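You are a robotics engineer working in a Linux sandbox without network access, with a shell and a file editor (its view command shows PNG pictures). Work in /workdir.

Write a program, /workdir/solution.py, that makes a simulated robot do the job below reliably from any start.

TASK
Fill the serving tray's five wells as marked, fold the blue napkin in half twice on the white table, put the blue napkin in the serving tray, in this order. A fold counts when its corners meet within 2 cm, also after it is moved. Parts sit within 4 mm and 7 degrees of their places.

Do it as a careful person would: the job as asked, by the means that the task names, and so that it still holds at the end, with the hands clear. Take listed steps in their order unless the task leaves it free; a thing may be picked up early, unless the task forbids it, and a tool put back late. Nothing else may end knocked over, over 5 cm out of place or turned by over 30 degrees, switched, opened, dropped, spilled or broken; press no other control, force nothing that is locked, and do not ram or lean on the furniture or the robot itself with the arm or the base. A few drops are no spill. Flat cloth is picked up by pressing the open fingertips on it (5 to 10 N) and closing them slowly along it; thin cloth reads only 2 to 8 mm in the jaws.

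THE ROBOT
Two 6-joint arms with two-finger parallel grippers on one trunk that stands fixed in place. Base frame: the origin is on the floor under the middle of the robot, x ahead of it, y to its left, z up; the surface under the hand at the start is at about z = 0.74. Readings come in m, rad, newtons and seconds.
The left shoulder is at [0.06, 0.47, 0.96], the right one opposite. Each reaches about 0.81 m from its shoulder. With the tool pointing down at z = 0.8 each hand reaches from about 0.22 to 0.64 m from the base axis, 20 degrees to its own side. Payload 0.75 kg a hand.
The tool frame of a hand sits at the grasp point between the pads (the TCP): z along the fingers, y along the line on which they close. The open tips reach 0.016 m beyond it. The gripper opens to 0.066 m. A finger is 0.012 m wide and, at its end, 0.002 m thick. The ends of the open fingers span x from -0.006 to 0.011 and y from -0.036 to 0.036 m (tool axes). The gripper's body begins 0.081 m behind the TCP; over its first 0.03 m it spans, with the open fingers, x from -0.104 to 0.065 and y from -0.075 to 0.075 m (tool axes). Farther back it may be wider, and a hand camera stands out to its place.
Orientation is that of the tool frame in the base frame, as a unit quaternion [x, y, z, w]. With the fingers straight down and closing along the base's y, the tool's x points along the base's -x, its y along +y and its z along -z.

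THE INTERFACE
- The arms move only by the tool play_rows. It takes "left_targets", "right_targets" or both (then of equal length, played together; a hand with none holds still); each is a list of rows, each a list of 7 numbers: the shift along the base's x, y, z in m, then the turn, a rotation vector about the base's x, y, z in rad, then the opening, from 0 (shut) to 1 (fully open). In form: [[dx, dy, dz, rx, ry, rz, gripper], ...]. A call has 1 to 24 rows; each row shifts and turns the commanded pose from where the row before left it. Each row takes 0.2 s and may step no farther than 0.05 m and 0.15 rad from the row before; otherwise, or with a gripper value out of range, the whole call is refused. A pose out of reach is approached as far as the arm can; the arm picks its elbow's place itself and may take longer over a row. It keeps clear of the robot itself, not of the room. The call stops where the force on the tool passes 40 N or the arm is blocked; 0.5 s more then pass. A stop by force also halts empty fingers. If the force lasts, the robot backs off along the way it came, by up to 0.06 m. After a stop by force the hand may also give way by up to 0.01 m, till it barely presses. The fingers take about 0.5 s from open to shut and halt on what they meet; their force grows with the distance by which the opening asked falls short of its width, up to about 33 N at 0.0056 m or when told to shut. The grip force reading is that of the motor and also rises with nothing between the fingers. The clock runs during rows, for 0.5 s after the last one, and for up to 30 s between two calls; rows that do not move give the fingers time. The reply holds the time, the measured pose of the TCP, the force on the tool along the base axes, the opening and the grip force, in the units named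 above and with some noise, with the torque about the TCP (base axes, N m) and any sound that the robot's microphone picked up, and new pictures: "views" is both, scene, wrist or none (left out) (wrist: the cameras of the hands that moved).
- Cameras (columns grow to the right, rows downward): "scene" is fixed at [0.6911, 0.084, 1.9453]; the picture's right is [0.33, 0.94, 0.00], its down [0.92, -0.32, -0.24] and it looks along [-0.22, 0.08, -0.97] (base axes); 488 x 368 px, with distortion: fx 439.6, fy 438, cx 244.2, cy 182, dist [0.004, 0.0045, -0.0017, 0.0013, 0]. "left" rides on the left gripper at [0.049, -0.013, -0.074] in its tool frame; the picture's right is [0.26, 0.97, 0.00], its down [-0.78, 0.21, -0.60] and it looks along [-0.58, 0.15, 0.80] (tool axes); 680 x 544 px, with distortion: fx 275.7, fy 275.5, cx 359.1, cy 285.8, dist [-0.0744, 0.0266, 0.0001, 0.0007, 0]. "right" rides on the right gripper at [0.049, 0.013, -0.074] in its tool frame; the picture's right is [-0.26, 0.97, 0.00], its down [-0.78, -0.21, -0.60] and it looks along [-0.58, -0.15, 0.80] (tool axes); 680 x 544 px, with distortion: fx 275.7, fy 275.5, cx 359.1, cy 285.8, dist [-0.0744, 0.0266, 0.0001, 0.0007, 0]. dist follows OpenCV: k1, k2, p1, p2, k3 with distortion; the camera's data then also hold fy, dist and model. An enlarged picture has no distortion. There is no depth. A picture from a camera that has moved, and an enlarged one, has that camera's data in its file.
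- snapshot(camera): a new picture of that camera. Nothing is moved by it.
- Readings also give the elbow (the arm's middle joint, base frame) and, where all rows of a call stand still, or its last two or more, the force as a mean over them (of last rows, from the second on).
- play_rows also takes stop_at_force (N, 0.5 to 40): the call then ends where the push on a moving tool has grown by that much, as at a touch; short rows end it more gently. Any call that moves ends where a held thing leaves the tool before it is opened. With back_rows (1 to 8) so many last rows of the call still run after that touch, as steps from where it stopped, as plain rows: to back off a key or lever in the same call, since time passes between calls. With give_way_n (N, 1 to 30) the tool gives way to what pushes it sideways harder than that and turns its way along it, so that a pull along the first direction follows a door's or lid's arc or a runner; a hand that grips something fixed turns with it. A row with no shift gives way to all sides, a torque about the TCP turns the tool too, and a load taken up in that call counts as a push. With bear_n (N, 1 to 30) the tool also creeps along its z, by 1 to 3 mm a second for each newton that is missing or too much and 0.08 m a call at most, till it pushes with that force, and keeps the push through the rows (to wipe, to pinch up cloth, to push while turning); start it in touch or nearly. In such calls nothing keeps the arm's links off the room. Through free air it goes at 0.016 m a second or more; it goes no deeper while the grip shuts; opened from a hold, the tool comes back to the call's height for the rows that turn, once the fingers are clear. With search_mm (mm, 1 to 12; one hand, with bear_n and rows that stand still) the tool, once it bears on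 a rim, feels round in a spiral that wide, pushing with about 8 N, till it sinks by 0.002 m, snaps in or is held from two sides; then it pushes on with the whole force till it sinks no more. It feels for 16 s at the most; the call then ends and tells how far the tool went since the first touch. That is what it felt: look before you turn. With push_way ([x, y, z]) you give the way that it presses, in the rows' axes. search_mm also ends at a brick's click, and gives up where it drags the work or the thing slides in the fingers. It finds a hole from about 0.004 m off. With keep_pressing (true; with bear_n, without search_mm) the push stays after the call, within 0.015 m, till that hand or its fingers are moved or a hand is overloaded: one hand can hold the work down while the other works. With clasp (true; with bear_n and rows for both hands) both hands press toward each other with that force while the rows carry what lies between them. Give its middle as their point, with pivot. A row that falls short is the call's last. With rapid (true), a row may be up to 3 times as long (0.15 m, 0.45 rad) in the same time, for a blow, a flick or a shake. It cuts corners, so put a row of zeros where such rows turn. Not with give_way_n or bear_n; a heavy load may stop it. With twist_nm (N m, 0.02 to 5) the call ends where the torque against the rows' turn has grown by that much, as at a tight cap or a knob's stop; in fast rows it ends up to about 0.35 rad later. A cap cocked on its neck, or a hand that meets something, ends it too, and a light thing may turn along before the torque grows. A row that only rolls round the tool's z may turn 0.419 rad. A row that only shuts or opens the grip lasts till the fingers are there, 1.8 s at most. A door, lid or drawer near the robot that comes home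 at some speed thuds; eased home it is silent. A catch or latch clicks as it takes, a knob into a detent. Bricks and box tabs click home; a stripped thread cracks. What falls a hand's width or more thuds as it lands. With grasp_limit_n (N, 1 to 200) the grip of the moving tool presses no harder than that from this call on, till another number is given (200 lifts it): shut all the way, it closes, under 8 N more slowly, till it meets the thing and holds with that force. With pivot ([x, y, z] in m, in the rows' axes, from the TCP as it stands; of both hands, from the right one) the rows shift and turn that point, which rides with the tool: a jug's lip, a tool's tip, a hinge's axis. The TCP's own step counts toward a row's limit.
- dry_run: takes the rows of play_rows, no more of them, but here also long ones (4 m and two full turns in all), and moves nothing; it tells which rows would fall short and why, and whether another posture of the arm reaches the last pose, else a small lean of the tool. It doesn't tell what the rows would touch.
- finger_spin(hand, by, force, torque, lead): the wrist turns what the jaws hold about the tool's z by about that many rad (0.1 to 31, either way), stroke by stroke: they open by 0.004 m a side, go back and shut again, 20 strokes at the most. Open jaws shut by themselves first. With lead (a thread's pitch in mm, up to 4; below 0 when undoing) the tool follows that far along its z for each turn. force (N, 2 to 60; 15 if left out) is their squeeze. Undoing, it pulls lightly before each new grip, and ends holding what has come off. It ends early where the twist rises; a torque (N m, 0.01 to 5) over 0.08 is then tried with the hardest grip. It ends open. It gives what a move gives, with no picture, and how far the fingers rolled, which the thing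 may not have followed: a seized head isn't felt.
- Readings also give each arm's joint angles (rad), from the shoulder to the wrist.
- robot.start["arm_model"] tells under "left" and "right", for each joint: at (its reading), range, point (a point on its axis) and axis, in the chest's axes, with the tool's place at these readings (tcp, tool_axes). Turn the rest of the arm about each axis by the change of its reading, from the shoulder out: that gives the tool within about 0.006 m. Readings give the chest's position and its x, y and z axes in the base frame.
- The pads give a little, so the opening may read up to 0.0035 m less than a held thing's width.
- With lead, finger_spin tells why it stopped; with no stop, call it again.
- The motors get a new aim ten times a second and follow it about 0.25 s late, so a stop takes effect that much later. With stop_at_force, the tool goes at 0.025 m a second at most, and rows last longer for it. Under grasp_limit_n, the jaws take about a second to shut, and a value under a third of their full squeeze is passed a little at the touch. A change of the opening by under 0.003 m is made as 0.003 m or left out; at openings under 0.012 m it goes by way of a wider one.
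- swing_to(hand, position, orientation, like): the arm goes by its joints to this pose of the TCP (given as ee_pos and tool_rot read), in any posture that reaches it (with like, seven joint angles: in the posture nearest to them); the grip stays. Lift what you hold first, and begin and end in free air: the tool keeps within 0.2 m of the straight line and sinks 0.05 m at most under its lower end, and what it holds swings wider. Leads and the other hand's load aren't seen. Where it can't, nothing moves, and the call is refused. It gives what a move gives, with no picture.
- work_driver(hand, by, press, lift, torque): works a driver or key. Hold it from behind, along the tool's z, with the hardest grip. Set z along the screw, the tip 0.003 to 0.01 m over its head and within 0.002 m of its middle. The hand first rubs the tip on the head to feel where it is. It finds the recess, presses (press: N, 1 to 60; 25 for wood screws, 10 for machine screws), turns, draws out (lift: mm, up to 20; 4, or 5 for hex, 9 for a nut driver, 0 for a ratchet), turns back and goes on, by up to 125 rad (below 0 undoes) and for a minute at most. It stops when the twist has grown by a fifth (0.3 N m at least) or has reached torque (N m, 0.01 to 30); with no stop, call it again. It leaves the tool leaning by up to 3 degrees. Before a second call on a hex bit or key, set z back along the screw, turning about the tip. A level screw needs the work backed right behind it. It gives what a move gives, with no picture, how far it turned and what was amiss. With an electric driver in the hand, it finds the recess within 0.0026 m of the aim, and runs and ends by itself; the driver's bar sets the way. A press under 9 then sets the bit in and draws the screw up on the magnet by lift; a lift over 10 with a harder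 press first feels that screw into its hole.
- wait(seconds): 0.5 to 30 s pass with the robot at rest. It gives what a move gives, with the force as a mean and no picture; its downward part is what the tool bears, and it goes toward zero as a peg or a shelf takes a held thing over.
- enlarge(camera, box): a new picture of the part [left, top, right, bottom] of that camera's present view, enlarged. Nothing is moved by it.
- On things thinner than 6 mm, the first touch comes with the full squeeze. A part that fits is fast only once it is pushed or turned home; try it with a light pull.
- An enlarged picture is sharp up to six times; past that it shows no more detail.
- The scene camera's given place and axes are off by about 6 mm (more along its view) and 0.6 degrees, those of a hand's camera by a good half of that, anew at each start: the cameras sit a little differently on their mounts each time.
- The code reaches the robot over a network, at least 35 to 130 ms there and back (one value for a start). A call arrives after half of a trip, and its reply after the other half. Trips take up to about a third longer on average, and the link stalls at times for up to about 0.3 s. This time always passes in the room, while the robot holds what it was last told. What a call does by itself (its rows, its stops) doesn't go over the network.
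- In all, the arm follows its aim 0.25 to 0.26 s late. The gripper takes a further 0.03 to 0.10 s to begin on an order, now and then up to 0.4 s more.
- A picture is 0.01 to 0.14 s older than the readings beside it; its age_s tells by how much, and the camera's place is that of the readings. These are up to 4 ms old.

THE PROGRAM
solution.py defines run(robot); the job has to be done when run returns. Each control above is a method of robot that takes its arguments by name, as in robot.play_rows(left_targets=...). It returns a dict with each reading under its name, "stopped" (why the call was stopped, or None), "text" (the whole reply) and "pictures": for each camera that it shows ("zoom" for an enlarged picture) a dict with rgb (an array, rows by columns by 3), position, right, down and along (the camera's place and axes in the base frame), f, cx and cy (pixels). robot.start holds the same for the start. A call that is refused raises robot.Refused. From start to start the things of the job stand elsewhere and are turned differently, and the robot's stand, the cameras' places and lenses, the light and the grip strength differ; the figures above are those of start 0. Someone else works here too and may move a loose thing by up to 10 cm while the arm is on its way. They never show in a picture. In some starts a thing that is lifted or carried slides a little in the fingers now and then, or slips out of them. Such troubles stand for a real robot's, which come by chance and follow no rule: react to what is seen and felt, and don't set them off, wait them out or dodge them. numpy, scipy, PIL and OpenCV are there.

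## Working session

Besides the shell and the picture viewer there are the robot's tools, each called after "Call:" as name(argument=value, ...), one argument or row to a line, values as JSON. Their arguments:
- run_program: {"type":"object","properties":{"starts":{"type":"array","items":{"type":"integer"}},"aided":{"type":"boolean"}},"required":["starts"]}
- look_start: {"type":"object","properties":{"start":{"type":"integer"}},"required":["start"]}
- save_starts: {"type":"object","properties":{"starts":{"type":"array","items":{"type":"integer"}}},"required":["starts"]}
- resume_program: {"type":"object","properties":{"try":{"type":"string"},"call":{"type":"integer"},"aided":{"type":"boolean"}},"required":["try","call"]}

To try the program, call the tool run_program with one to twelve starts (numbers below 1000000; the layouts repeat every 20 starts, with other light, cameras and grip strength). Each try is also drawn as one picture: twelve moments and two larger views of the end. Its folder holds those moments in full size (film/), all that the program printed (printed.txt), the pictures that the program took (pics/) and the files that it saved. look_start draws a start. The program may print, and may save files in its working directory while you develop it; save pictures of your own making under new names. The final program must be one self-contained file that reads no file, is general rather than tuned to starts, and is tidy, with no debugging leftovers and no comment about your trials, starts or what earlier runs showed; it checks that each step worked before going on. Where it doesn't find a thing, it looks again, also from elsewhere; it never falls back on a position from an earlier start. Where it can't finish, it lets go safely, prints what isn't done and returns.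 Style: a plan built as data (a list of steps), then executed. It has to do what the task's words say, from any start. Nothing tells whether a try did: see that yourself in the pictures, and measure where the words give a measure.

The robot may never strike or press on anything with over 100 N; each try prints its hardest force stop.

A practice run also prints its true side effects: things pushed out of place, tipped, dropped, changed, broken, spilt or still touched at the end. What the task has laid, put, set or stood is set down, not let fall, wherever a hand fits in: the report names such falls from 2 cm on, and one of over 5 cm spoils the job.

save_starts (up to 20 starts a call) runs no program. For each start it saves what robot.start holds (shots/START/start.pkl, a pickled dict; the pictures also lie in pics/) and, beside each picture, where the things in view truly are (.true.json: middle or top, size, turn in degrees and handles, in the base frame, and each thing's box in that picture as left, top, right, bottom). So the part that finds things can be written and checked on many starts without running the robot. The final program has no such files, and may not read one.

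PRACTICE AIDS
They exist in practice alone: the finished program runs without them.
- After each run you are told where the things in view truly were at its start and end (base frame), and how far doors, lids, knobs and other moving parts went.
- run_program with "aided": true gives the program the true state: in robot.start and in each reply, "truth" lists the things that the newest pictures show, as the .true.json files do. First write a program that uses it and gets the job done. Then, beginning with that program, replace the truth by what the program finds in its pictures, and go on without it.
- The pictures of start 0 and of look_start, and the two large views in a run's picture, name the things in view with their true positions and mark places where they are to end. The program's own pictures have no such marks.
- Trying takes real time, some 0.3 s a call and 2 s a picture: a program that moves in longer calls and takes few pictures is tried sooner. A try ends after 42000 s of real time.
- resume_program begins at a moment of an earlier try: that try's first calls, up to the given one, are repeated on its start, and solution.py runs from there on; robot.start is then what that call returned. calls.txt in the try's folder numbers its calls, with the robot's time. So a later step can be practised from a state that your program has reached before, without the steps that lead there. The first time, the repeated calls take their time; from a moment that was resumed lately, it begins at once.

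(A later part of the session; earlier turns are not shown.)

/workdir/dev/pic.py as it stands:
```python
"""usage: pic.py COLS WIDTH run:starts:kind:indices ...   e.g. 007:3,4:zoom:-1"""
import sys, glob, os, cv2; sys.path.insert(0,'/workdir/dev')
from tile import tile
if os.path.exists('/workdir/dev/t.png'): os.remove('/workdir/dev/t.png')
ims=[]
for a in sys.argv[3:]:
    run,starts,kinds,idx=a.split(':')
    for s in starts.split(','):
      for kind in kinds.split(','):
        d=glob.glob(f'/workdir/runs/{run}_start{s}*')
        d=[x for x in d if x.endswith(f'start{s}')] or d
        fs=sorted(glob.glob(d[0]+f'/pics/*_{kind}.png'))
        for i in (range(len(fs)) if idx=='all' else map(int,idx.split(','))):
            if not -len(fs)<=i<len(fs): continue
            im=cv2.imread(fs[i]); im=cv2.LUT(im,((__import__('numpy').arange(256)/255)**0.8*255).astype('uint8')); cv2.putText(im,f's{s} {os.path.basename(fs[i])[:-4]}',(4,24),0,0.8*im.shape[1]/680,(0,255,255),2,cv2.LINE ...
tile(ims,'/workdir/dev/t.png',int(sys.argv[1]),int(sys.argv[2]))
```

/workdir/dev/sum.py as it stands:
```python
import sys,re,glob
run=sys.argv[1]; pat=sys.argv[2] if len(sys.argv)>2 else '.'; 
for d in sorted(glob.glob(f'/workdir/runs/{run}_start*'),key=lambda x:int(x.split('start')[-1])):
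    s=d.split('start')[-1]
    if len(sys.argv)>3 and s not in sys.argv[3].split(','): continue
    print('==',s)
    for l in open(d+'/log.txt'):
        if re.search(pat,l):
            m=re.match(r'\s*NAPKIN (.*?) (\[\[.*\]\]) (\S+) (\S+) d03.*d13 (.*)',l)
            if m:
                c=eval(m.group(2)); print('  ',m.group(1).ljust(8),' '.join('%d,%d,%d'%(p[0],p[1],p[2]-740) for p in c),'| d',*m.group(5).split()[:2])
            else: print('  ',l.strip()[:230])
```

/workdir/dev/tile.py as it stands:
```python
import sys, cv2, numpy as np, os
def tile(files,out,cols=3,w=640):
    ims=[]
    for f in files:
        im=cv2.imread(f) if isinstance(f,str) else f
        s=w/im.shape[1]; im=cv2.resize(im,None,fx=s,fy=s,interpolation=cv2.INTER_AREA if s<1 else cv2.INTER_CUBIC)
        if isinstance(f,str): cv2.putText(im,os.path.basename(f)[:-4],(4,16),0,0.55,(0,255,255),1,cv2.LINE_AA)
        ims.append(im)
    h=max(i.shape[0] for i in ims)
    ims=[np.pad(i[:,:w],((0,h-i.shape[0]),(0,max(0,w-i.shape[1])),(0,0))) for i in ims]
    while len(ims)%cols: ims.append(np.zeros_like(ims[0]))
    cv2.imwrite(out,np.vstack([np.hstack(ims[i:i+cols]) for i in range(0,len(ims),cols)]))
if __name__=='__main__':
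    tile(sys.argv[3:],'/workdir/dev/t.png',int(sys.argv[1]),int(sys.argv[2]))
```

Call:
run_program(
  starts=[1,2,3,5,7,8,9,10,11,12,15,19],
  aided=true,
)

```text
start 1: the program ran to its end; ended at 105 s after 47 calls; force stops 0; side effects: none; picture: runs/025_start1/film.png
truly, at the start (base frame, m): serving tray middle [0.503, 0.396, 0.756], turned -98.0 degrees; juice glass middle [0.481, 0.313, 0.786], turned -98.0 degrees; green dip pot middle [0.393, 0.371, 0.769], turned -98.0 degrees; yellow butter pot middle [0.407, 0.47, 0.767], turned -98.0 degrees; white salt shaker middle [0.506, 0.492, 0.773], turned -98.0 degrees; black pepper shaker middle [0.494, 0.407, 0.773], turned -98.0 degrees; blue napkin middle [0.485, -0.081, 0.74], its own corners [[0.329, 0.131, 0.741], [0.28, -0.227, 0.741], [0.633, -0.286, 0.741], [0.685, 0.074, 0.741]], 100% lying open; white table top [0.52, 0.13, 0.74], turned -90.0 degrees; serving tray top [0.462, 0.402, 0.746], turned -98.0 degrees
truly, at the end (base frame, m): serving tray middle [0.503, 0.396, 0.756], turned -98.0 degrees; juice glass middle [0.481, 0.313, 0.786], turned -98.0 degrees; green dip pot middle [0.393, 0.371, 0.769], turned -98.0 degrees; yellow butter pot middle [0.407, 0.47, 0.767], turned -98.0 degrees; white salt shaker middle [0.506, 0.492, 0.773], turned -98.0 degrees; black pepper shaker middle [0.494, 0.407, 0.773], turned -98.0 degrees; blue napkin middle [0.457, -0.019, 0.744], its own corners [[0.548, -0.114, 0.741], [0.571, -0.05, 0.741], [0.573, -0.056, 0.741], [0.536, -0.116, 0.741]], 29% lying open; white table top [0.52, 0.13, 0.74], turned -90.0 degrees; serving tray top [0.462, 0.402, 0.746], turned -98.0 degrees; red screw cap middle [0.28, -0.428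, 0.757], turned 0.0 degrees; white dripper middle [0.355, -0.453, 0.76], turned 0.0 degrees; yellow screw cap middle [0.28, -0.493, 0.757], turned 0.0 degrees; white dripper middle [0.355, -0.501, 0.76], turned 0.0 degrees; dripper stand middle [0.355, -0.525, 0.748], turned -90.0 degrees; white dripper middle [0.355, -0.549, 0.76], turned 0.0 degrees; blue screw cap middle [0.28, -0.558, 0.757], turned 0.0 degrees

start 2: the program ran to its end; ended at 59 s after 25 calls; force stops 0; side effects: tt napkin is still touched; picture: runs/025_start2/film.png
truly, at the start (base frame, m): serving tray middle [0.565, 0.343, 0.756], turned -88.0 degrees; juice glass middle [0.557, 0.258, 0.786], turned -88.0 degrees; green dip pot middle [0.461, 0.3, 0.769], turned -88.0 degrees; yellow butter pot middle [0.458, 0.4, 0.767], turned -88.0 degrees; white salt shaker middle [0.552, 0.438, 0.773], turned -88.0 degrees; black pepper shaker middle [0.554, 0.353, 0.773], turned -88.0 degrees; blue napkin middle [0.442, -0.074, 0.74], its own corners [[0.27, 0.125, 0.741], [0.247, -0.237, 0.741], [0.606, -0.266, 0.741], [0.628, 0.096, 0.741]], 100% lying open; white table top [0.52, 0.13, 0.74], turned -90.0 degrees; serving tray top [0.523, 0.342, 0.746], turned -88.0 degrees
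truly, at the end (base frame, m): serving tray middle [0.565, 0.343, 0.756], turned -88.0 degrees; juice glass middle [0.557, 0.258, 0.786], turned -88.0 degrees; green dip pot middle [0.461, 0.3, 0.769], turned -88.0 degrees; yellow butter pot middle [0.458, 0.4, 0.767], turned -88.0 degrees; white salt shaker middle [0.552, 0.438, 0.773], turned -88.0 degrees; black pepper shaker middle [0.554, 0.353, 0.773], turned -88.0 degrees; blue napkin middle [0.474, -0.057, 0.75], its own corners [[0.589, 0.117, 0.749], [0.53, -0.237, 0.741], [0.533, -0.246, 0.741], [0.574, 0.113, 0.755]], 48% lying open; white table top [0.52, 0.13, 0.74], turned -90.0 degrees; serving tray top [0.523, 0.342, 0.746], turned -88.0 degrees; red screw cap middle [0.28, -0.428, 0.757], turned 0.0 degrees; white dripper middle [0.355, -0.453, 0.76], turned 0.0 degrees; yellow screw cap middle [0.28, -0.493, 0.757], turned 0.0 degrees; white dripper middle [0.355, -0.501, 0.76], turned 0.0 degrees; dripper stand middle [0.355, -0.525, 0.748], turned -90.0 degrees; white dripper middle [0.355, -0.549, 0.76], turned 0.0 degrees; blue screw cap middle [0.28, -0.558, 0.757], turned 0.0 degrees

start 3: the program ran to its end; ended at 100 s after 46 calls; force stops 0; side effects: none; picture: runs/025_start3/film.png
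truly, at the start (base frame, m): serving tray middle [0.558, 0.372, 0.756], turned -77.0 degrees; juice glass middle [0.567, 0.287, 0.786], turned -77.0 degrees; green dip pot middle [0.464, 0.31, 0.769], turned -77.0 degrees; yellow butter pot middle [0.442, 0.408, 0.767], turned -77.0 degrees; white salt shaker middle [0.527, 0.463, 0.773], turned -77.0 degrees; black pepper shaker middle [0.546, 0.38, 0.773], turned -77.0 degrees; blue napkin middle [0.495, -0.02, 0.74], its own corners [[0.311, 0.169, 0.741], [0.309, -0.194, 0.741], [0.67, -0.203, 0.741], [0.672, 0.161, 0.741]], 100% lying open; white table top [0.57, 0.13, 0.74], turned -90.0 degrees; serving tray top [0.517, 0.363, 0.746], turned -77.0 degrees
truly, at the end (base frame, m): serving tray middle [0.558, 0.372, 0.756], turned -77.0 degrees; juice glass middle [0.567, 0.287, 0.786], turned -77.0 degrees; green dip pot middle [0.464, 0.31, 0.769], turned -77.0 degrees; yellow butter pot middle [0.442, 0.408, 0.767], turned -77.0 degrees; white salt shaker middle [0.527, 0.463, 0.773], turned -77.0 degrees; black pepper shaker middle [0.546, 0.38, 0.773], turned -77.0 degrees; blue napkin middle [0.438, -0.005, 0.745], its own corners [[0.441, -0.137, 0.741], [0.537, -0.08, 0.741], [0.538, -0.083, 0.742], [0.42, -0.128, 0.741]], 28% lying open; white table top [0.57, 0.13, 0.74], turned -90.0 degrees; serving tray top [0.517, 0.363, 0.746], turned -77.0 degrees; red screw cap middle [0.33, -0.428, 0.757], turned 0.0 degrees; yellow screw cap middle [0.33, -0.493, 0.757], turned 0.0 degrees; white dripper middle [0.405, -0.453, 0.76], turned 0.0 degrees; white dripper middle [0.405, -0.501, 0.76], turned 0.0 degrees; blue screw cap middle [0.33, -0.558, 0.757], turned 0.0 degrees; dripper stand middle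 [0.405, -0.525, 0.748], turned -90.0 degrees; white dripper middle [0.405, -0.549, 0.76], turned 0.0 degrees

start 5: the program ran to its end; ended at 103 s after 45 calls; force stops 0; side effects: none; picture: runs/025_start5/film.png
truly, at the start (base frame, m): serving tray middle [0.476, 0.392, 0.756], turned 81.0 degrees; juice glass middle [0.499, 0.475, 0.786], turned 81.0 degrees; green dip pot middle [0.586, 0.416, 0.769], turned 81.0 degrees; yellow butter pot middle [0.57, 0.317, 0.767], turned 81.0 degrees; white salt shaker middle [0.471, 0.297, 0.773], turned 81.0 degrees; black pepper shaker middle [0.484, 0.381, 0.773], turned 81.0 degrees; blue napkin middle [0.479, -0.053, 0.74], its own corners [[0.296, 0.136, 0.741], [0.293, -0.227, 0.741], [0.653, -0.236, 0.741], [0.656, 0.127, 0.741]], 100% lying open; white table top [0.57, 0.13, 0.74], turned -90.0 degrees; serving tray top [0.517, 0.386, 0.746], turned 81.0 degrees
truly, at the end (base frame, m): serving tray middle [0.476, 0.392, 0.756], turned 81.0 degrees; juice glass middle [0.499, 0.475, 0.786], turned 81.0 degrees; green dip pot middle [0.586, 0.416, 0.769], turned 81.0 degrees; yellow butter pot middle [0.57, 0.317, 0.767], turned 81.0 degrees; white salt shaker middle [0.471, 0.297, 0.773], turned 81.0 degrees; black pepper shaker middle [0.484, 0.381, 0.773], turned 81.0 degrees; blue napkin middle [0.46, -0.003, 0.749], its own corners [[0.444, -0.135, 0.741], [0.563, -0.061, 0.741], [0.562, -0.066, 0.741], [0.569, -0.067, 0.743]], 22% lying open; white table top [0.57, 0.13, 0.74], turned -90.0 degrees; serving tray top [0.517, 0.386, 0.746], turned 81.0 degrees; red screw cap middle [0.33, -0.428, 0.757], turned 0.0 degrees; yellow screw cap middle [0.33, -0.493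, 0.757], turned 0.0 degrees; white dripper middle [0.405, -0.453, 0.76], turned 0.0 degrees; white dripper middle [0.405, -0.501, 0.76], turned 0.0 degrees; blue screw cap middle [0.33, -0.558, 0.757], turned 0.0 degrees; dripper stand middle [0.405, -0.525, 0.748], turned -90.0 degrees; white dripper middle [0.405, -0.549, 0.76], turned 0.0 degrees

start 7: the program ran to its end; ended at 103 s after 47 calls; force stops 0; side effects: none; picture: runs/025_start7/film.png
truly, at the start (base frame, m): serving tray middle [0.461, 0.385, 0.756], turned 177.0 degrees; juice glass middle [0.377, 0.399, 0.786], turned 177.0 degrees; green dip pot middle [0.427, 0.492, 0.769], turned 177.0 degrees; yellow butter pot middle [0.526, 0.487, 0.767], turned 177.0 degrees; white salt shaker middle [0.557, 0.39, 0.773], turned 177.0 degrees; black pepper shaker middle [0.472, 0.394, 0.773], turned 177.0 degrees; blue napkin middle [0.481, -0.078, 0.74], its own corners [[0.306, 0.119, 0.741], [0.288, -0.244, 0.741], [0.647, -0.268, 0.741], [0.665, 0.094, 0.741]], 100% lying open; white table top [0.57, 0.13, 0.74], turned -90.0 degrees; serving tray top [0.463, 0.426, 0.746], turned 177.0 degrees
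truly, at the end (base frame, m): serving tray middle [0.461, 0.385, 0.756], turned 177.0 degrees; juice glass middle [0.377, 0.399, 0.786], turned 177.0 degrees; green dip pot middle [0.427, 0.492, 0.769], turned 177.0 degrees; yellow butter pot middle [0.526, 0.487, 0.767], turned 177.0 degrees; white salt shaker middle [0.557, 0.39, 0.773], turned 177.0 degrees; black pepper shaker middle [0.472, 0.394, 0.773], turned 177.0 degrees; blue napkin middle [0.46, 0.027, 0.743], its own corners [[0.551, -0.069, 0.741], [0.551, -0.042, 0.741], [0.549, -0.046, 0.741], [0.537, -0.071, 0.741]], 27% lying open; white table top [0.57, 0.13, 0.74], turned -90.0 degrees; red screw cap middle [0.33, -0.428, 0.757], turned 0.0 degrees; yellow screw cap middle [0.33, -0.493, 0.757], turned 0.0 degrees; white dripper middle [0.405, -0.453, 0.76], turned 0.0 degrees; white dripper middle [0.405, -0.501, 0.76], turned 0.0 degrees; blue screw cap middle [0.33, -0.558, 0.757], turned 0.0 degrees; dripper stand middle [0.405, -0.525, 0.748], turned -90.0 degrees; white dripper middle [0.405, -0.549, 0.76], turned 0.0 degrees; white dripper middle [0.405, -0.597, 0.76], turned 0.0 degrees

start 8: the program ran to its end; ended at 102 s after 47 calls; force stops 0; side effects: none; picture: runs/025_start8/film.png
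truly, at the start (base frame, m): serving tray middle [0.453, 0.354, 0.756], turned -94.0 degrees; juice glass middle [0.437, 0.27, 0.786], turned -94.0 degrees; green dip pot middle [0.346, 0.321, 0.769], turned -94.0 degrees; yellow butter pot middle [0.352, 0.421, 0.767], turned -94.0 degrees; white salt shaker middle [0.449, 0.45, 0.773], turned -94.0 degrees; black pepper shaker middle [0.444, 0.365, 0.773], turned -94.0 degrees; blue napkin middle [0.424, -0.084, 0.74], its own corners [[0.265, 0.126, 0.741], [0.219, -0.234, 0.741], [0.575, -0.287, 0.741], [0.621, 0.074, 0.741]], 100% lying open; white table top [0.52, 0.08, 0.74], turned -90.0 degrees; serving tray top [0.412, 0.357, 0.746], turned -94.0 degrees
truly, at the end (base frame, m): serving tray middle [0.453, 0.354, 0.756], turned -94.0 degrees; juice glass middle [0.437, 0.27, 0.786], turned -94.0 degrees; green dip pot middle [0.346, 0.321, 0.769], turned -94.0 degrees; yellow butter pot middle [0.352, 0.421, 0.767], turned -94.0 degrees; white salt shaker middle [0.449, 0.45, 0.773], turned -94.0 degrees; black pepper shaker middle [0.444, 0.365, 0.773], turned -94.0 degrees; blue napkin middle [0.447, 0.006, 0.744], its own corners [[0.554, -0.084, 0.741], [0.553, -0.035, 0.741], [0.553, -0.037, 0.741], [0.519, -0.095, 0.741]], 28% lying open; white table top [0.52, 0.08, 0.74], turned -90.0 degrees; serving tray top [0.412, 0.357, 0.746], turned -94.0 degrees; red screw cap middle [0.28, -0.478, 0.757], turned 0.0 degrees; white dripper middle [0.355, -0.503, 0.76], turned 0.0 degrees; yellow screw cap middle [0.28, -0.543, 0.757], turned 0.0 degrees; white dripper middle [0.355, -0.551, 0.76], turned 0.0 degrees; dripper stand middle [0.355, -0.575, 0.748], turned -90.0 degrees; white dripper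 middle [0.355, -0.599, 0.76], turned 0.0 degrees; blue screw cap middle [0.28, -0.608, 0.757], turned 0.0 degrees

start 9: the program ran to its end; ended at 103 s after 47 calls; force stops 0; side effects: none; picture: runs/025_start9/film.png
truly, at the start (base frame, m): serving tray middle [0.446, 0.347, 0.756], turned -91.0 degrees; juice glass middle [0.434, 0.262, 0.786], turned -91.0 degrees; green dip pot middle [0.34, 0.309, 0.769], turned -91.0 degrees; yellow butter pot middle [0.342, 0.409, 0.767], turned -91.0 degrees; white salt shaker middle [0.438, 0.442, 0.773], turned -91.0 degrees; black pepper shaker middle [0.436, 0.357, 0.773], turned -91.0 degrees; blue napkin middle [0.462, -0.107, 0.74], its own corners [[0.293, 0.095, 0.741], [0.264, -0.267, 0.741], [0.623, -0.302, 0.741], [0.651, 0.06, 0.741]], 100% lying open; white table top [0.52, 0.08, 0.74], turned -90.0 degrees; serving tray top [0.405, 0.348, 0.746], turned -91.0 degrees
truly, at the end (base frame, m): serving tray middle [0.446, 0.347, 0.756], turned -91.0 degrees; juice glass middle [0.434, 0.262, 0.786], turned -91.0 degrees; green dip pot middle [0.34, 0.309, 0.769], turned -91.0 degrees; yellow butter pot middle [0.342, 0.409, 0.767], turned -91.0 degrees; white salt shaker middle [0.438, 0.442, 0.773], turned -91.0 degrees; black pepper shaker middle [0.436, 0.357, 0.773], turned -91.0 degrees; blue napkin middle [0.443, -0.005, 0.744], its own corners [[0.512, -0.109, 0.741], [0.538, -0.082, 0.741], [0.536, -0.088, 0.741], [0.502, -0.105, 0.741]], 28% lying open; white table top [0.52, 0.08, 0.74], turned -90.0 degrees; serving tray top [0.404, 0.348, 0.746], turned -91.0 degrees; red screw cap middle [0.28, -0.478, 0.757], turned 0.0 degrees; white dripper middle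 [0.355, -0.503, 0.76], turned 0.0 degrees; yellow screw cap middle [0.28, -0.543, 0.757], turned 0.0 degrees; white dripper middle [0.355, -0.551, 0.76], turned 0.0 degrees; dripper stand middle [0.355, -0.575, 0.748], turned -90.0 degrees; white dripper middle [0.355, -0.599, 0.76], turned 0.0 degrees; blue screw cap middle [0.28, -0.608, 0.757], turned 0.0 degrees

start 10: the program ran to its end; ended at 106 s after 46 calls; force stops 0; side effects: none; picture: runs/025_start10/film.png
truly, at the start (base frame, m): serving tray middle [0.608, 0.373, 0.756], turned -12.0 degrees; juice glass middle [0.69, 0.347, 0.786], turned -12.0 degrees; green dip pot middle [0.627, 0.263, 0.769], turned -12.0 degrees; yellow butter pot middle [0.529, 0.283, 0.767], turned -12.0 degrees; white salt shaker middle [0.513, 0.383, 0.773], turned -12.0 degrees; black pepper shaker middle [0.597, 0.366, 0.773], turned -12.0 degrees; blue napkin middle [0.506, -0.069, 0.74], its own corners [[0.336, 0.132, 0.741], [0.309, -0.229, 0.741], [0.667, -0.263, 0.741], [0.695, 0.099, 0.741]], 100% lying open; white table top [0.57, 0.13, 0.74], turned -90.0 degrees; serving tray top [0.6, 0.333, 0.746], turned -12.0 degrees
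truly, at the end (base frame, m): serving tray middle [0.608, 0.373, 0.756], turned -12.0 degrees; juice glass middle [0.69, 0.347, 0.786], turned -12.0 degrees; green dip pot middle [0.627, 0.263, 0.769], turned -12.0 degrees; yellow butter pot middle [0.529, 0.283, 0.767], turned -12.0 degrees; white salt shaker middle [0.513, 0.383, 0.773], turned -12.0 degrees; black pepper shaker middle [0.597, 0.366, 0.773], turned -12.0 degrees; blue napkin middle [0.43, -0.012, 0.747], its own corners [[0.444, -0.145, 0.742], [0.538, -0.069, 0.741], [0.541, -0.071, 0.742], [0.425, -0.141, 0.741]], 28% lying open; white table top [0.57, 0.13, 0.74], turned -90.0 degrees; serving tray top [0.6, 0.333, 0.746], turned -12.0 degrees; red screw cap middle [0.33, -0.428, 0.757], turned 0.0 degrees; white dripper middle [0.405, -0.453, 0.76], turned 0.0 degrees; yellow screw cap middle [0.33, -0.493, 0.757], turned 0.0 degrees; white dripper middle [0.405, -0.501, 0.76], turned 0.0 degrees; blue screw cap middle [0.33, -0.558, 0.757], turned 0.0 degrees; dripper stand middle [0.405, -0.525, 0.748], turned -90.0 degrees; white dripper middle [0.405, -0.549, 0.76], turned 0.0 degrees

start 11: the program ran to its end; ended at 104 s after 47 calls; force stops 0; side effects: none; picture: runs/025_start11/film.png
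truly, at the start (base frame, m): serving tray middle [0.527, 0.384, 0.756], turned 85.0 degrees; juice glass middle [0.544, 0.468, 0.786], turned 85.0 degrees; green dip pot middle [0.635, 0.415, 0.769], turned 85.0 degrees; yellow butter pot middle [0.627, 0.316, 0.767], turned 85.0 degrees; white salt shaker middle [0.529, 0.289, 0.773], turned 85.0 degrees; black pepper shaker middle [0.536, 0.373, 0.773], turned 85.0 degrees; blue napkin middle [0.467, -0.003, 0.74], its own corners [[0.259, 0.158, 0.741], [0.308, -0.202, 0.741], [0.665, -0.159, 0.741], [0.616, 0.201, 0.741]], 100% lying open; white table top [0.52, 0.18, 0.74], turned -90.0 degrees; serving tray top [0.569, 0.381, 0.746], turned 85.0 degrees
truly, at the end (base frame, m): serving tray middle [0.527, 0.384, 0.756], turned 85.0 degrees; juice glass middle [0.544, 0.468, 0.786], turned 85.0 degrees; green dip pot middle [0.635, 0.415, 0.769], turned 85.0 degrees; yellow butter pot middle [0.627, 0.316, 0.767], turned 85.0 degrees; white salt shaker middle [0.529, 0.289, 0.773], turned 85.0 degrees; black pepper shaker middle [0.536, 0.373, 0.773], turned 85.0 degrees; blue napkin middle [0.447, 0.03, 0.744], its own corners [[0.533, -0.069, 0.742], [0.535, -0.045, 0.741], [0.537, -0.048, 0.742], [0.519, -0.072, 0.741]], 27% lying open; white table top [0.52, 0.18, 0.74], turned -90.0 degrees; serving tray top [0.569, 0.381, 0.746], turned 85.0 degrees; yellow screw cap middle [0.28, -0.443, 0.757], turned 0.0 degrees; red screw cap middle [0.28, -0.378, 0.757], turned 0.0 degrees; white dripper middle [0.355, -0.403, 0.76], turned 0.0 degrees; white dripper middle [0.355, -0.451, 0.76], turned 0.0 degrees; blue screw cap middle [0.28, -0.508, 0.757], turned 0.0 degrees; white dripper middle [0.355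, -0.499, 0.76], turned 0.0 degrees; dripper stand middle [0.355, -0.475, 0.748], turned -90.0 degrees

start 12: the program ran to its end; ended at 99 s after 46 calls; force stops 0; side effects: none; picture: runs/025_start12/film.png
truly, at the start (base frame, m): serving tray middle [0.477, 0.351, 0.756], turned -92.0 degrees; juice glass middle [0.464, 0.266, 0.786], turned -92.0 degrees; green dip pot middle [0.37, 0.315, 0.769], turned -92.0 degrees; yellow butter pot middle [0.374, 0.415, 0.767], turned -92.0 degrees; white salt shaker middle [0.47, 0.446, 0.773], turned -92.0 degrees; black pepper shaker middle [0.467, 0.361, 0.773], turned -92.0 degrees; blue napkin middle [0.453, -0.127, 0.74], its own corners [[0.232, 0.016, 0.741], [0.311, -0.338, 0.741], [0.664, -0.266, 0.741], [0.585, 0.088, 0.741]], 100% lying open; white table top [0.52, 0.08, 0.74], turned -90.0 degrees; serving tray top [0.435, 0.353, 0.746], turned -92.0 degrees
truly, at the end (base frame, m): serving tray middle [0.477, 0.351, 0.756], turned -92.0 degrees; juice glass middle [0.464, 0.266, 0.786], turned -92.0 degrees; green dip pot middle [0.37, 0.315, 0.769], turned -92.0 degrees; yellow butter pot middle [0.374, 0.415, 0.767], turned -92.0 degrees; white salt shaker middle [0.47, 0.446, 0.773], turned -92.0 degrees; black pepper shaker middle [0.467, 0.361, 0.773], turned -92.0 degrees; blue napkin middle [0.451, 0.027, 0.744], its own corners [[0.539, -0.071, 0.741], [0.555, -0.029, 0.741], [0.555, -0.032, 0.741], [0.523, -0.073, 0.741]], 28% lying open; white table top [0.52, 0.08, 0.74], turned -90.0 degrees; serving tray top [0.435, 0.353, 0.746], turned -92.0 degrees; red screw cap middle [0.28, -0.478, 0.757], turned 0.0 degrees; white dripper middle [0.355, -0.503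, 0.76], turned 0.0 degrees; yellow screw cap middle [0.28, -0.543, 0.757], turned 0.0 degrees; white dripper middle [0.355, -0.551, 0.76], turned 0.0 degrees; dripper stand middle [0.355, -0.575, 0.748], turned -90.0 degrees; white dripper middle [0.355, -0.599, 0.76], turned 0.0 degrees; blue screw cap middle [0.28, -0.608, 0.757], turned 0.0 degrees

start 15: the program ran to its end; ended at 111 s after 47 calls; force stops 0; side effects: none; picture: runs/025_start15/film.png
truly, at the start (base frame, m): serving tray middle [0.538, 0.354, 0.756], turned 87.0 degrees; juice glass middle [0.553, 0.438, 0.786], turned 87.0 degrees; green dip pot middle [0.645, 0.388, 0.769], turned 87.0 degrees; yellow butter pot middle [0.639, 0.288, 0.767], turned 87.0 degrees; white salt shaker middle [0.543, 0.258, 0.773], turned 87.0 degrees; black pepper shaker middle [0.547, 0.343, 0.773], turned 87.0 degrees; blue napkin middle [0.495, -0.02, 0.74], its own corners [[0.311, 0.169, 0.741], [0.309, -0.194, 0.741], [0.67, -0.203, 0.741], [0.672, 0.161, 0.741]], 100% lying open; white table top [0.57, 0.13, 0.74], turned -90.0 degrees; serving tray top [0.579, 0.351, 0.746], turned 87.0 degrees
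truly, at the end (base frame, m): serving tray middle [0.538, 0.354, 0.756], turned 87.0 degrees; juice glass middle [0.553, 0.438, 0.786], turned 87.0 degrees; green dip pot middle [0.645, 0.388, 0.769], turned 87.0 degrees; yellow butter pot middle [0.639, 0.288, 0.767], turned 87.0 degrees; white salt shaker middle [0.543, 0.258, 0.773], turned 87.0 degrees; black pepper shaker middle [0.547, 0.343, 0.773], turned 87.0 degrees; blue napkin middle [0.448, -0.011, 0.745], its own corners [[0.517, -0.127, 0.741], [0.534, -0.077, 0.741], [0.537, -0.082, 0.742], [0.505, -0.126, 0.741]], 27% lying open; white table top [0.57, 0.13, 0.74], turned -90.0 degrees; serving tray top [0.579, 0.351, 0.746], turned 87.0 degrees; red screw cap middle [0.33, -0.428, 0.757], turned 0.0 degrees; yellow screw cap middle [0.33, -0.493, 0.757], turned 0.0 degrees; white dripper middle [0.405, -0.453, 0.76], turned 0.0 degrees; white dripper middle [0.405, -0.501, 0.76], turned 0.0 degrees; blue screw cap middle [0.33, -0.558, 0.757], turned 0.0 degrees; dripper stand middle [0.405, -0.525, 0.748], turned -90.0 degrees; white dripper middle [0.405, -0.549, 0.76], turned 0.0 degrees

start 19: the program ran to its end; ended at 102 s after 47 calls; force stops 0; side effects: none; picture: runs/025_start19/film.png
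truly, at the start (base frame, m): serving tray middle [0.567, 0.369, 0.756], turned 71.0 degrees; juice glass middle [0.604, 0.446, 0.786], turned 71.0 degrees; green dip pot middle [0.679, 0.372, 0.769], turned 71.0 degrees; yellow butter pot middle [0.646, 0.278, 0.767], turned 71.0 degrees; white salt shaker middle [0.545, 0.276, 0.773], turned 71.0 degrees; black pepper shaker middle [0.573, 0.356, 0.773], turned 71.0 degrees; blue napkin middle [0.527, -0.059, 0.74], its own corners [[0.355, 0.141, 0.741], [0.331, -0.221, 0.741], [0.69, -0.252, 0.741], [0.714, 0.11, 0.741]], 100% lying open; white table top [0.57, 0.13, 0.74], turned -90.0 degrees; serving tray top [0.606, 0.356, 0.746], turned 71.0 degrees
truly, at the end (base frame, m): serving tray middle [0.567, 0.369, 0.756], turned 71.0 degrees; juice glass middle [0.604, 0.446, 0.786], turned 71.0 degrees; green dip pot middle [0.679, 0.372, 0.769], turned 71.0 degrees; yellow butter pot middle [0.646, 0.278, 0.767], turned 71.0 degrees; white salt shaker middle [0.545, 0.276, 0.773], turned 71.0 degrees; black pepper shaker middle [0.573, 0.356, 0.773], turned 71.0 degrees; blue napkin middle [0.453, 0.004, 0.743], its own corners [[0.538, -0.094, 0.741], [0.541, -0.074, 0.741], [0.54, -0.078, 0.741], [0.523, -0.093, 0.741]], 26% lying open; white table top [0.57, 0.13, 0.74], turned -90.0 degrees; serving tray top [0.606, 0.356, 0.746], turned 71.0 degrees; red screw cap middle [0.33, -0.428, 0.757], turned 0.0 degrees; yellow screw cap middle [0.33, -0.493, 0.757], turned 0.0 degrees; white dripper middle [0.405, -0.453, 0.76], turned 0.0 degrees; white dripper middle [0.405, -0.501, 0.76], turned 0.0 degrees; blue screw cap middle [0.33, -0.558, 0.757], turned 0.0 degrees; dripper stand middle [0.405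, -0.525, 0.748], turned -90.0 degrees; white dripper middle [0.405, -0.549, 0.76], turned 0.0 degrees
```

```bash
cd /workdir; python3 dev/sum.py 025 'TROUBLE|CRASH|Error|SPREAD (fold|square)|HELD|ear up' | cut -c1-170
```

```text
== 1
   SPREAD fold1 370 [[-185, -2, 1], [180, -2, 1], [185, -3, 1], [-180, 7, 2]]
   HELD [[29, 8, 3], [21, 7, 2]] w 1.8
   HELD [[34, 0, 2], [25, 2, 3]] w 1.8
   HELD [[36, -1, 2], [25, 5, 2]] w 1.8
   SPREAD fold2 40 [[16, -10, 3], [-21, 5, 0], [-14, 4, 1], [18, 0, 4]]
   ear up 2.2
   SPREAD ear up 40 [[15, -12, 2], [-20, 7, 0], [-14, 5, 1], [19, 1, 6]]
   SPREAD square 75 [[28, 15, 1], [-31, -20, 1], [-25, -21, 1], [28, 27, 1]]
== 2
   SPREAD fold1 368 [[-183, -12, 1], [182, 2, 1], [184, 3, 1], [-183, 7, 2]]
   HELD [[90, 24, 102], [79, 19, 92]] w 1.8
   TROUBLE no flat grip
== 3
   SPREAD fold1 363 [[-182, -3, 1], [180, -4, 1], [182, -5, 2], [-179, 12, 2]]
   HELD [[57, -2, 16], [45, 7, 9]] w 2.1
   HELD [[59, 0, 10], [47, 3, 6]] w 2.1
   HELD [[60, -12, 9], [48, 1, 6]] w 2.1
   SPREAD fold2 22 [[9, -9, 2], [-10, 2, 1], [-7, 1, 1], [9, 6, 1]]
   ear up 1.8
   SPREAD ear up 21 [[7, -10, 2], [-10, 3, 1], [-7, 1, 2], [10, 6, 2]]
   SPREAD square 126 [[33, 41, 1], [-31, -51, 1], [-28, -52, 2], [26, 62, 1]]
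== 5
   SPREAD fold1 367 [[-184, -5, 1], [180, -3, 1], [183, -3, 1], [-180, 11, 2]]
   HELD [[57, 6, 2], [42, 15, -5]] w 1.9
   HELD [[58, 2, -2], [45, 1, -4]] w 1.9
   HELD [[50, -27, -5], [40, -14, -7]] w 1.9
   SPREAD fold2 19 [[0, -13, 1], [-3, 5, 1], [0, 6, 1], [3, 2, 2]]
   ear up 2.3
   SPREAD ear up 46 [[-22, -25, 1], [4, 10, 1], [8, 10, 2], [10, 5, 3]]
   SPREAD square 143 [[52, 92, 1], [-21, -29, 1], [-16, -28, 1], [-15, -35, 3]]
== 7
   SPREAD fold1 367 [[-184, -5, 1], [180, -2, 1], [183, -1, 2], [-179, 8, 2]]
   HELD [[53, 1, 9], [42, 10, 3]] w 2.0
   HELD [[53, -3, 7], [43, -1, 4]] w 2.0
   HELD [[46, -25, 2], [40, -8, 3]] w 2.0
   SPREAD fold2 27 [[11, -8, 4], [-14, 0, 1], [-10, 3, 1], [13, 6, 3]]
   ear up 1.6
   SPREAD ear up 28 [[11, -10, 5], [-14, 1, 1], [-10, 3, 1], [13, 6, 5]]
   SPREAD square 32 [[12, -4, 1], [-15, -4, 1], [-11, -2, 1], [14, 10, 1]]
== 8
   SPREAD fold1 365 [[-182, -6, 1], [179, -6, 1], [183, -4, 1], [-179, 16, 2]]
   HELD [[34, 5, 4], [20, 2, -5]] w 1.9
   HELD [[35, -1, 3], [19, 1, -4]] w 1.9
   HELD [[35, -4, 3], [18, 1, -5]] w 1.9
   SPREAD fold2 40 [[16, -15, 3], [-19, 4, 0], [-17, 4, 1], [20, 7, 8]]
   ear up 1.9
   SPREAD ear up 39 [[13, -18, 6], [-17, 6, 1], [-15, 6, 1], [19, 6, 14]]
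   SPREAD square 69 [[22, -6, 1], [-26, -12, 1], [-24, -12, 1], [28, 30, 1]]
== 9
   SPREAD fold1 369 [[-185, 1, 1], [179, -7, 1], [184, -5, 1], [-178, 11, 2]]
   HELD [[53, 11, -2], [38, 23, -5]] w 2.2
   HELD [[56, 3, -6], [47, 7, -5]] w 1.9
   HELD [[50, -25, -9], [44, -14, -6]] w 1.9
   SPREAD fold2 16 [[5, -7, 1], [-7, 3, 1], [-2, 5, 1], [4, -2, 1]]
   ear up 1.9
   SPREAD ear up 16 [[4, -8, 1], [-7, 3, 1], [-2, 5, 1], [4, -1, 1]]
   SPREAD square 43 [[13, 10, 1], [-14, -16, 1], [-8, -14, 1], [10, 20, 1]]
== 10
   SPREAD fold1 367 [[-183, -11, 1], [182, 8, 1], [184, 5, 2], [-183, -2, 2]]
   HELD [[57, -5, 0], [44, 17, -7]] w 2.0
   HELD [[59, 2, -3], [48, 5, -7]] w 2.0
   HELD [[31, -38, -7], [41, -18, -11]] w 2.0
   SPREAD fold2 25 [[8, -10, 6], [-10, 6, 1], [-8, 3, 1], [10, 0, 4]]
   ear up 1.7
   SPREAD ear up 24 [[7, -11, 7], [-10, 6, 1], [-8, 4, 2], [11, 1, 7]]
   SPREAD square 137 [[38, 44, 2], [-37, -52, 1], [-35, -55, 2], [34, 63, 1]]
== 11
   SPREAD fold1 363 [[-182, -4, 1], [178, -1, 1], [181, -4, 2], [-178, 9, 2]]
   HELD [[52, 14, 1], [38, 24, -2]] w 2.0
   HELD [[53, 6, -2], [45, 6, -3]] w 2.0
   HELD [[53, -13, -3], [41, -9, -5]] w 2.0
   SPREAD fold2 26 [[9, -4, 3], [-13, -1, 1], [-9, -3, 2], [12, 8, 3]]
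   ear up 1.8
   SPREAD ear up 28 [[8, -5, 5], [-12, -1, 1], [-9, -3, 2], [13, 10, 6]]
   SPREAD square 31 [[10, -2, 2], [-14, -3, 1], [-11, -5, 2], [14, 11, 1]]
== 12
   SPREAD fold1 365 [[-182, -4, 1], [179, -5, 1], [182, -4, 1], [-179, 13, 2]]
   HELD [[61, 15, -5], [41, 23, -13]] w 2.0
   HELD [[64, -1, -8], [48, 7, -14]] w 2.0
   HELD [[51, -31, -14], [44, -12, -15]] w 2.0
   SPREAD fold2 17 [[5, -10, 1], [-8, 1, 1], [-5, 2, 1], [7, 6, 2]]
   ear up 2.2
   SPREAD ear up 18 [[3, -11, 4], [-8, 3, 1], [-4, 4, 1], [8, 5, 6]]
   SPREAD square 54 [[20, 4, 1], [-22, -12, 1], [-19, -12, 1], [22, 20, 1]]
== 15
   SPREAD fold1 365 [[-182, -12, 1], [178, 6, 1], [182, 4, 2], [-179, 2, 2]]
   HELD [[50, 5, 7], [36, 18, 3]] w 2.0
   HELD [[53, 5, 0], [42, 4, 0]] w 2.0
   HELD [[54, -11, -2], [43, -5, -2]] w 2.0
   SPREAD fold2 43 [[19, -3, 9], [-22, -1, 1], [-17, -3, 1], [20, 8, 2]]
   ear up 1.7
   SPREAD ear up 44 [[19, -4, 2], [-23, 0, 1], [-17, -3, 1], [21, 7, 1]]
   SPREAD square 57 [[24, 5, 1], [-26, -9, 1], [-22, -13, 2], [24, 17, 1]]
== 19
   SPREAD fold1 363 [[-181, -2, 1], [177, -5, 1], [181, -4, 1], [-177, 11, 2]]
   HELD [[57, 14, -10], [39, 21, -15]] w 2.0
   HELD [[60, -2, -11], [48, 3, -14]] w 2.0
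   HELD [[44, -35, -15], [39, -20, -15]] w 2.0
   SPREAD fold2 18 [[1, -12, 1], [-4, 5, 1], [0, 6, 1], [3, 1, 2]]
   ear up 2.0
   SPREAD ear up 17 [[1, -11, 6], [-3, 3, 1], [0, 5, 1], [3, 3, 8]]
   SPREAD square 26 [[9, -2, 1], [-10, -6, 1], [-7, -5, 1], [8, 13, 1]]
```

```bash
cd /workdir; python3 dev/pic.py 6 330 025:1,3,5,7,8,9,10,11,12,15,19:zoom:3,4; python3 dev/sum.py 025 'wrist|AT |corner across|heading|goal|SPREAD (low|laid)|lean|ear ' 7,9,15 | cut -c1-200
```

```text
== 7
   VARIANT {'inset': 0.024, 'beta': 0, 'x': 0.364, 'y': 0.045, 'first': -42, 'cross': 6, 'pin': 'hold', 'opening': 0.055, 'lean': 57, 'from': 0.045, 'depth': 0.021, 'advance': 0.004, 'plough': 50, 'gr
   wrist [ 41.5  46.2  46.2  -6.6  52.8 -46.5] -> [  45.   -18.1 -121.2]
   wrist [  41.2   34.9   90.4   50.6   13.1 -126. ]
   wrist [  47.6   34.9   98.6   45.4  -10.8 -121.6] [-3.5 -1.3 -8.4]
   wrist [  60.5   37.5  112.5   44.2  -18.8 -120.3]
   AT laid tip off [0. 0. 0.] corners [[161, -35, 1], [158, 330, 1], [157, 333, 2], [148, -30, 2]] top 0.769 w 1.6
   side [477.5  78.9 740. ] goal from start [115.5 -11.  -10. ]
   AT open tip off [ 1.8 -3.5 -0.8] corners [[157, -31, 1], [154, 334, 1], [154, 337, 2], [145, -26, 2]] top 0.769 w 54.8
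   AT down tip off [ 2.2 -3.6 -3.9] corners [[156, -31, 1], [152, 335, 1], [153, 337, 2], [144, -26, 2]] top 0.769 w 54.4
   AT turned tip off [-19.3   8.6   0.7] corners [[143, -33, 1], [138, 333, 1], [138, 336, 2], [130, -28, 2]] top 0.769 w 54.4
   AT slid tip off [-19.4  13.4   2.3] corners [[64, -32, 2], [61, 332, 1], [61, 335, 2], [53, -27, 3]] top 0.769 w 54.4
   AT round tip off [-16.6  10.9   2.4] corners [[63, -29, 2], [59, 336, 1], [58, 338, 2], [50, -25, 3]] top 0.769 w 54.4
   AT shut tip off [13.5 -8.2  3. ] corners [[45, -26, 3], [47, 338, 1], [46, 342, 1], [34, -20, 7]] top 0.769 w 2.0
   corner across, depth 39.04030955720318 23.600529514099538
   heading -87.41211896004121
   goal [500.1 -32.7 740. ]
   SPREAD low 83 [[-16, -6, 77], [12, 0, 1], [16, 2, 1], [-12, 4, 73]]
   AT laid tip off [ 3.6  2.2 15.5] corners [[44, -4, 44], [41, 13, 1], [40, 17, 3], [31, 10, 39]] top 0.784 w 2.0
   SPREAD laid 46 [[-13, -5, 44], [4, -2, 1], [8, -1, 3], [1, 8, 39]]
   lean 42.59585219365149
   ear [62.  6.] 174.00000000000003 0.9 0.51
   ear touched [-0.1  3.7  7.1]
   ear shut [ 1.1 12.2  5.9] 3.6
   SPREAD ear shut 29 [[12, -9, 4], [-15, 1, 1], [-11, 2, 1], [13, 6, 5]]
   ear up 1.6
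   SPREAD ear up 28 [[11, -10, 5], [-14, 1, 1], [-10, 3, 1], [13, 6, 5]]
   ear arc [-26.  -86.8] [140.8 136.7]
   ear laid [-11.1   7.4  22.1]
   SPREAD ear laid 32 [[12, -4, 1], [-15, -4, 1], [-11, -2, 1], [14, 10, 1]]
== 9
   VARIANT {'inset': 0.024, 'beta': 0, 'x': 0.364, 'y': 0.045, 'first': -42, 'cross': 0, 'pin': 'none', 'opening': 0.055, 'lean': 57, 'from': 0.045, 'depth': 0.021, 'advance': 0.004, 'plough': 50, 'gr
   wrist [ 39.3  46.8  45.2   1.   55.3 -49.3] -> [  45.   -18.2 -118. ]
   wrist [  36.2   37.    78.    46.6   13.4 -119.6]
   wrist [  42.    37.    87.7   45.1  -10.9 -118.2] [ -2.4   0.3 -21.5]
   wrist [  60.3   35.3  114.8   44.1  -19.  -117.1]
   AT laid tip off [0. 0. 0.] corners [[155, -43, 1], [163, 321, 1], [161, 326, 1], [145, -36, 2]] top 0.773 w 1.9
   side [481.  90. 740.] goal from start [109.4 -18.8 -18.8]
   AT open tip off [ 2.3 -1.   2.4] corners [[150, -44, 1], [157, 320, 1], [155, 325, 1], [140, -37, 2]] top 0.77 w 55.5
   AT down tip off [ 1.2 -1.7 -3.7] corners [[151, -44, 1], [158, 320, 1], [156, 325, 1], [141, -37, 2]] top 0.766 w 54.9
   AT turned tip off [-12.4   3.6   0.7] corners [[132, -34, 1], [139, 330, 1], [137, 335, 1], [123, -27, 2]] top 0.765 w 54.9
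   AT slid tip off [-12.1   6.9   2.4] corners [[57, -31, 2], [65, 333, 1], [63, 338, 1], [49, -24, 3]] top 0.76 w 55.2
   AT round tip off [-7.7  3.5  2.7] corners [[54, -26, 2], [61, 337, 1], [59, 342, 1], [46, -20, 3]] top 0.755 w 55.2
   AT shut tip off [ 3.4 -1.1  3.3] corners [[48, -27, 5], [57, 336, 1], [55, 341, 1], [41, -20, 8]] top 0.759 w 2.2
   corner across, depth 44.9652227193062 23.77359949990067
   heading -90.0
   goal [495.3 -54.6 740. ]
   SPREAD low 76 [[-23, -3, 63], [15, -1, 1], [21, 1, 1], [-14, 4, 57]]
   AT laid tip off [ 3.5  1.6 13.4] corners [[44, -12, 49], [47, 25, 1], [45, 31, 1], [34, 4, 46]] top 0.789 w 1.9
   SPREAD laid 64 [[-24, -1, 49], [13, -5, 1], [19, -3, 1], [-8, 9, 46]]
   lean 38.291219678403536
   ear [61.  8.] 177.00000000000003 0.8 0.48
   ear touched [0.9 1.5 7. ]
   ear shut [ 4.4 -0.4  7.1] 6.2
   SPREAD ear shut 16 [[4, -8, 1], [-7, 3, 1], [-1, 5, 1], [4, -1, 1]]
   ear up 1.9
   SPREAD ear up 16 [[4, -8, 1], [-7, 3, 1], [-2, 5, 1], [4, -1, 1]]
   ear arc [-35.4 -89.9] [145.9 142.3]
   ear laid [-3.   1.7 20.2]
   SPREAD ear laid 42 [[14, 8, 1], [-14, -15, 1], [-9, -13, 1], [10, 20, 1]]
== 15
   VARIANT {'inset': 0.024, 'beta': 0, 'x': 0.364, 'y': 0.045, 'first': -42, 'cross': 6, 'pin': 'hold', 'opening': 0.055, 'lean': 57, 'from': 0.045, 'depth': 0.021, 'advance': 0.004, 'plough': 50, 'gr
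   wrist [ 41.   46.6  46.1  -5.8  53.6 -44.3] -> [  44.7  -20.4 -116.8]
   wrist [  40.7   34.1   91.4   48.2   12.9 -120.9]
   wrist [  47.    34.2   99.2   44.8  -10.7 -116.8] [-0.9  2.5 -8.9]
   wrist [  60.1   37.1  114.2   43.8  -20.9 -116.1]
   AT laid tip off [0. 0. 0.] corners [[157, -26, 1], [139, 334, 1], [141, 338, 2], [143, -23, 2]] top 0.77 w 1.7
   side [488.2  76.5 740. ] goal from start [111.4  -7.1  -6.5]
   AT open tip off [ 1.4 -0.8  1.2] corners [[154, -26, 1], [134, 335, 1], [136, 338, 2], [141, -23, 2]] top 0.77 w 55.2
   AT down tip off [ 1.5 -0.7 -1.1] corners [[154, -26, 1], [134, 335, 1], [135, 338, 2], [141, -23, 2]] top 0.77 w 54.6
   AT turned tip off [-8.1 -0.8  1.5] corners [[130, -19, 1], [110, 341, 1], [110, 346, 2], [117, -16, 2]] top 0.77 w 55.2
   AT slid tip off [-16.9   7.2   4.8] corners [[64, -23, 2], [42, 338, 1], [44, 342, 2], [52, -19, 3]] top 0.77 w 54.9
   AT round tip off [-12.9   3.7   4.4] corners [[61, -19, 1], [38, 341, 1], [40, 345, 2], [49, -16, 4]] top 0.77 w 54.9
   AT shut tip off [ 5.5 -5.   4.4] corners [[53, -19, 5], [35, 342, 1], [38, 348, 2], [43, -13, 9]] top 0.77 w 2.0
   corner across, depth 47.78956543259675 15.88877722348318
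   heading -89.07595987204549
   goal [502.3 -75.5 740. ]
   SPREAD low 70 [[-24, 0, 58], [12, -3, 1], [17, -6, 2], [-6, 9, 61]]
   AT laid tip off [ 5.4  3.1 18.5] corners [[43, -14, 44], [46, 3, 1], [49, 8, 2], [30, -9, 42]] top 0.786 w 2.0
   SPREAD laid 48 [[-11, -1, 44], [6, -4, 1], [11, -7, 2], [-6, 12, 42]]
   lean 40.13367780125682
   ear [59.  6.] 183.00000000000003 0.91 0.74
   ear touched [ 1.5 -1.8  7.2]
   ear shut [ 2.8 -0.4  7.3] 2.5
   SPREAD ear shut 43 [[19, -4, 3], [-22, 0, 1], [-17, -3, 1], [20, 7, 1]]
   ear up 1.7
   SPREAD ear up 44 [[19, -4, 2], [-23, 0, 1], [-17, -3, 1], [21, 7, 1]]
   ear arc [-38.7 -90.3] [151.5 136.8]
   ear laid [ 3.8  1.6 38.4]
   SPREAD ear laid 57 [[24, 6, 1], [-26, -10, 1], [-22, -13, 2], [24, 18, 1]]
```

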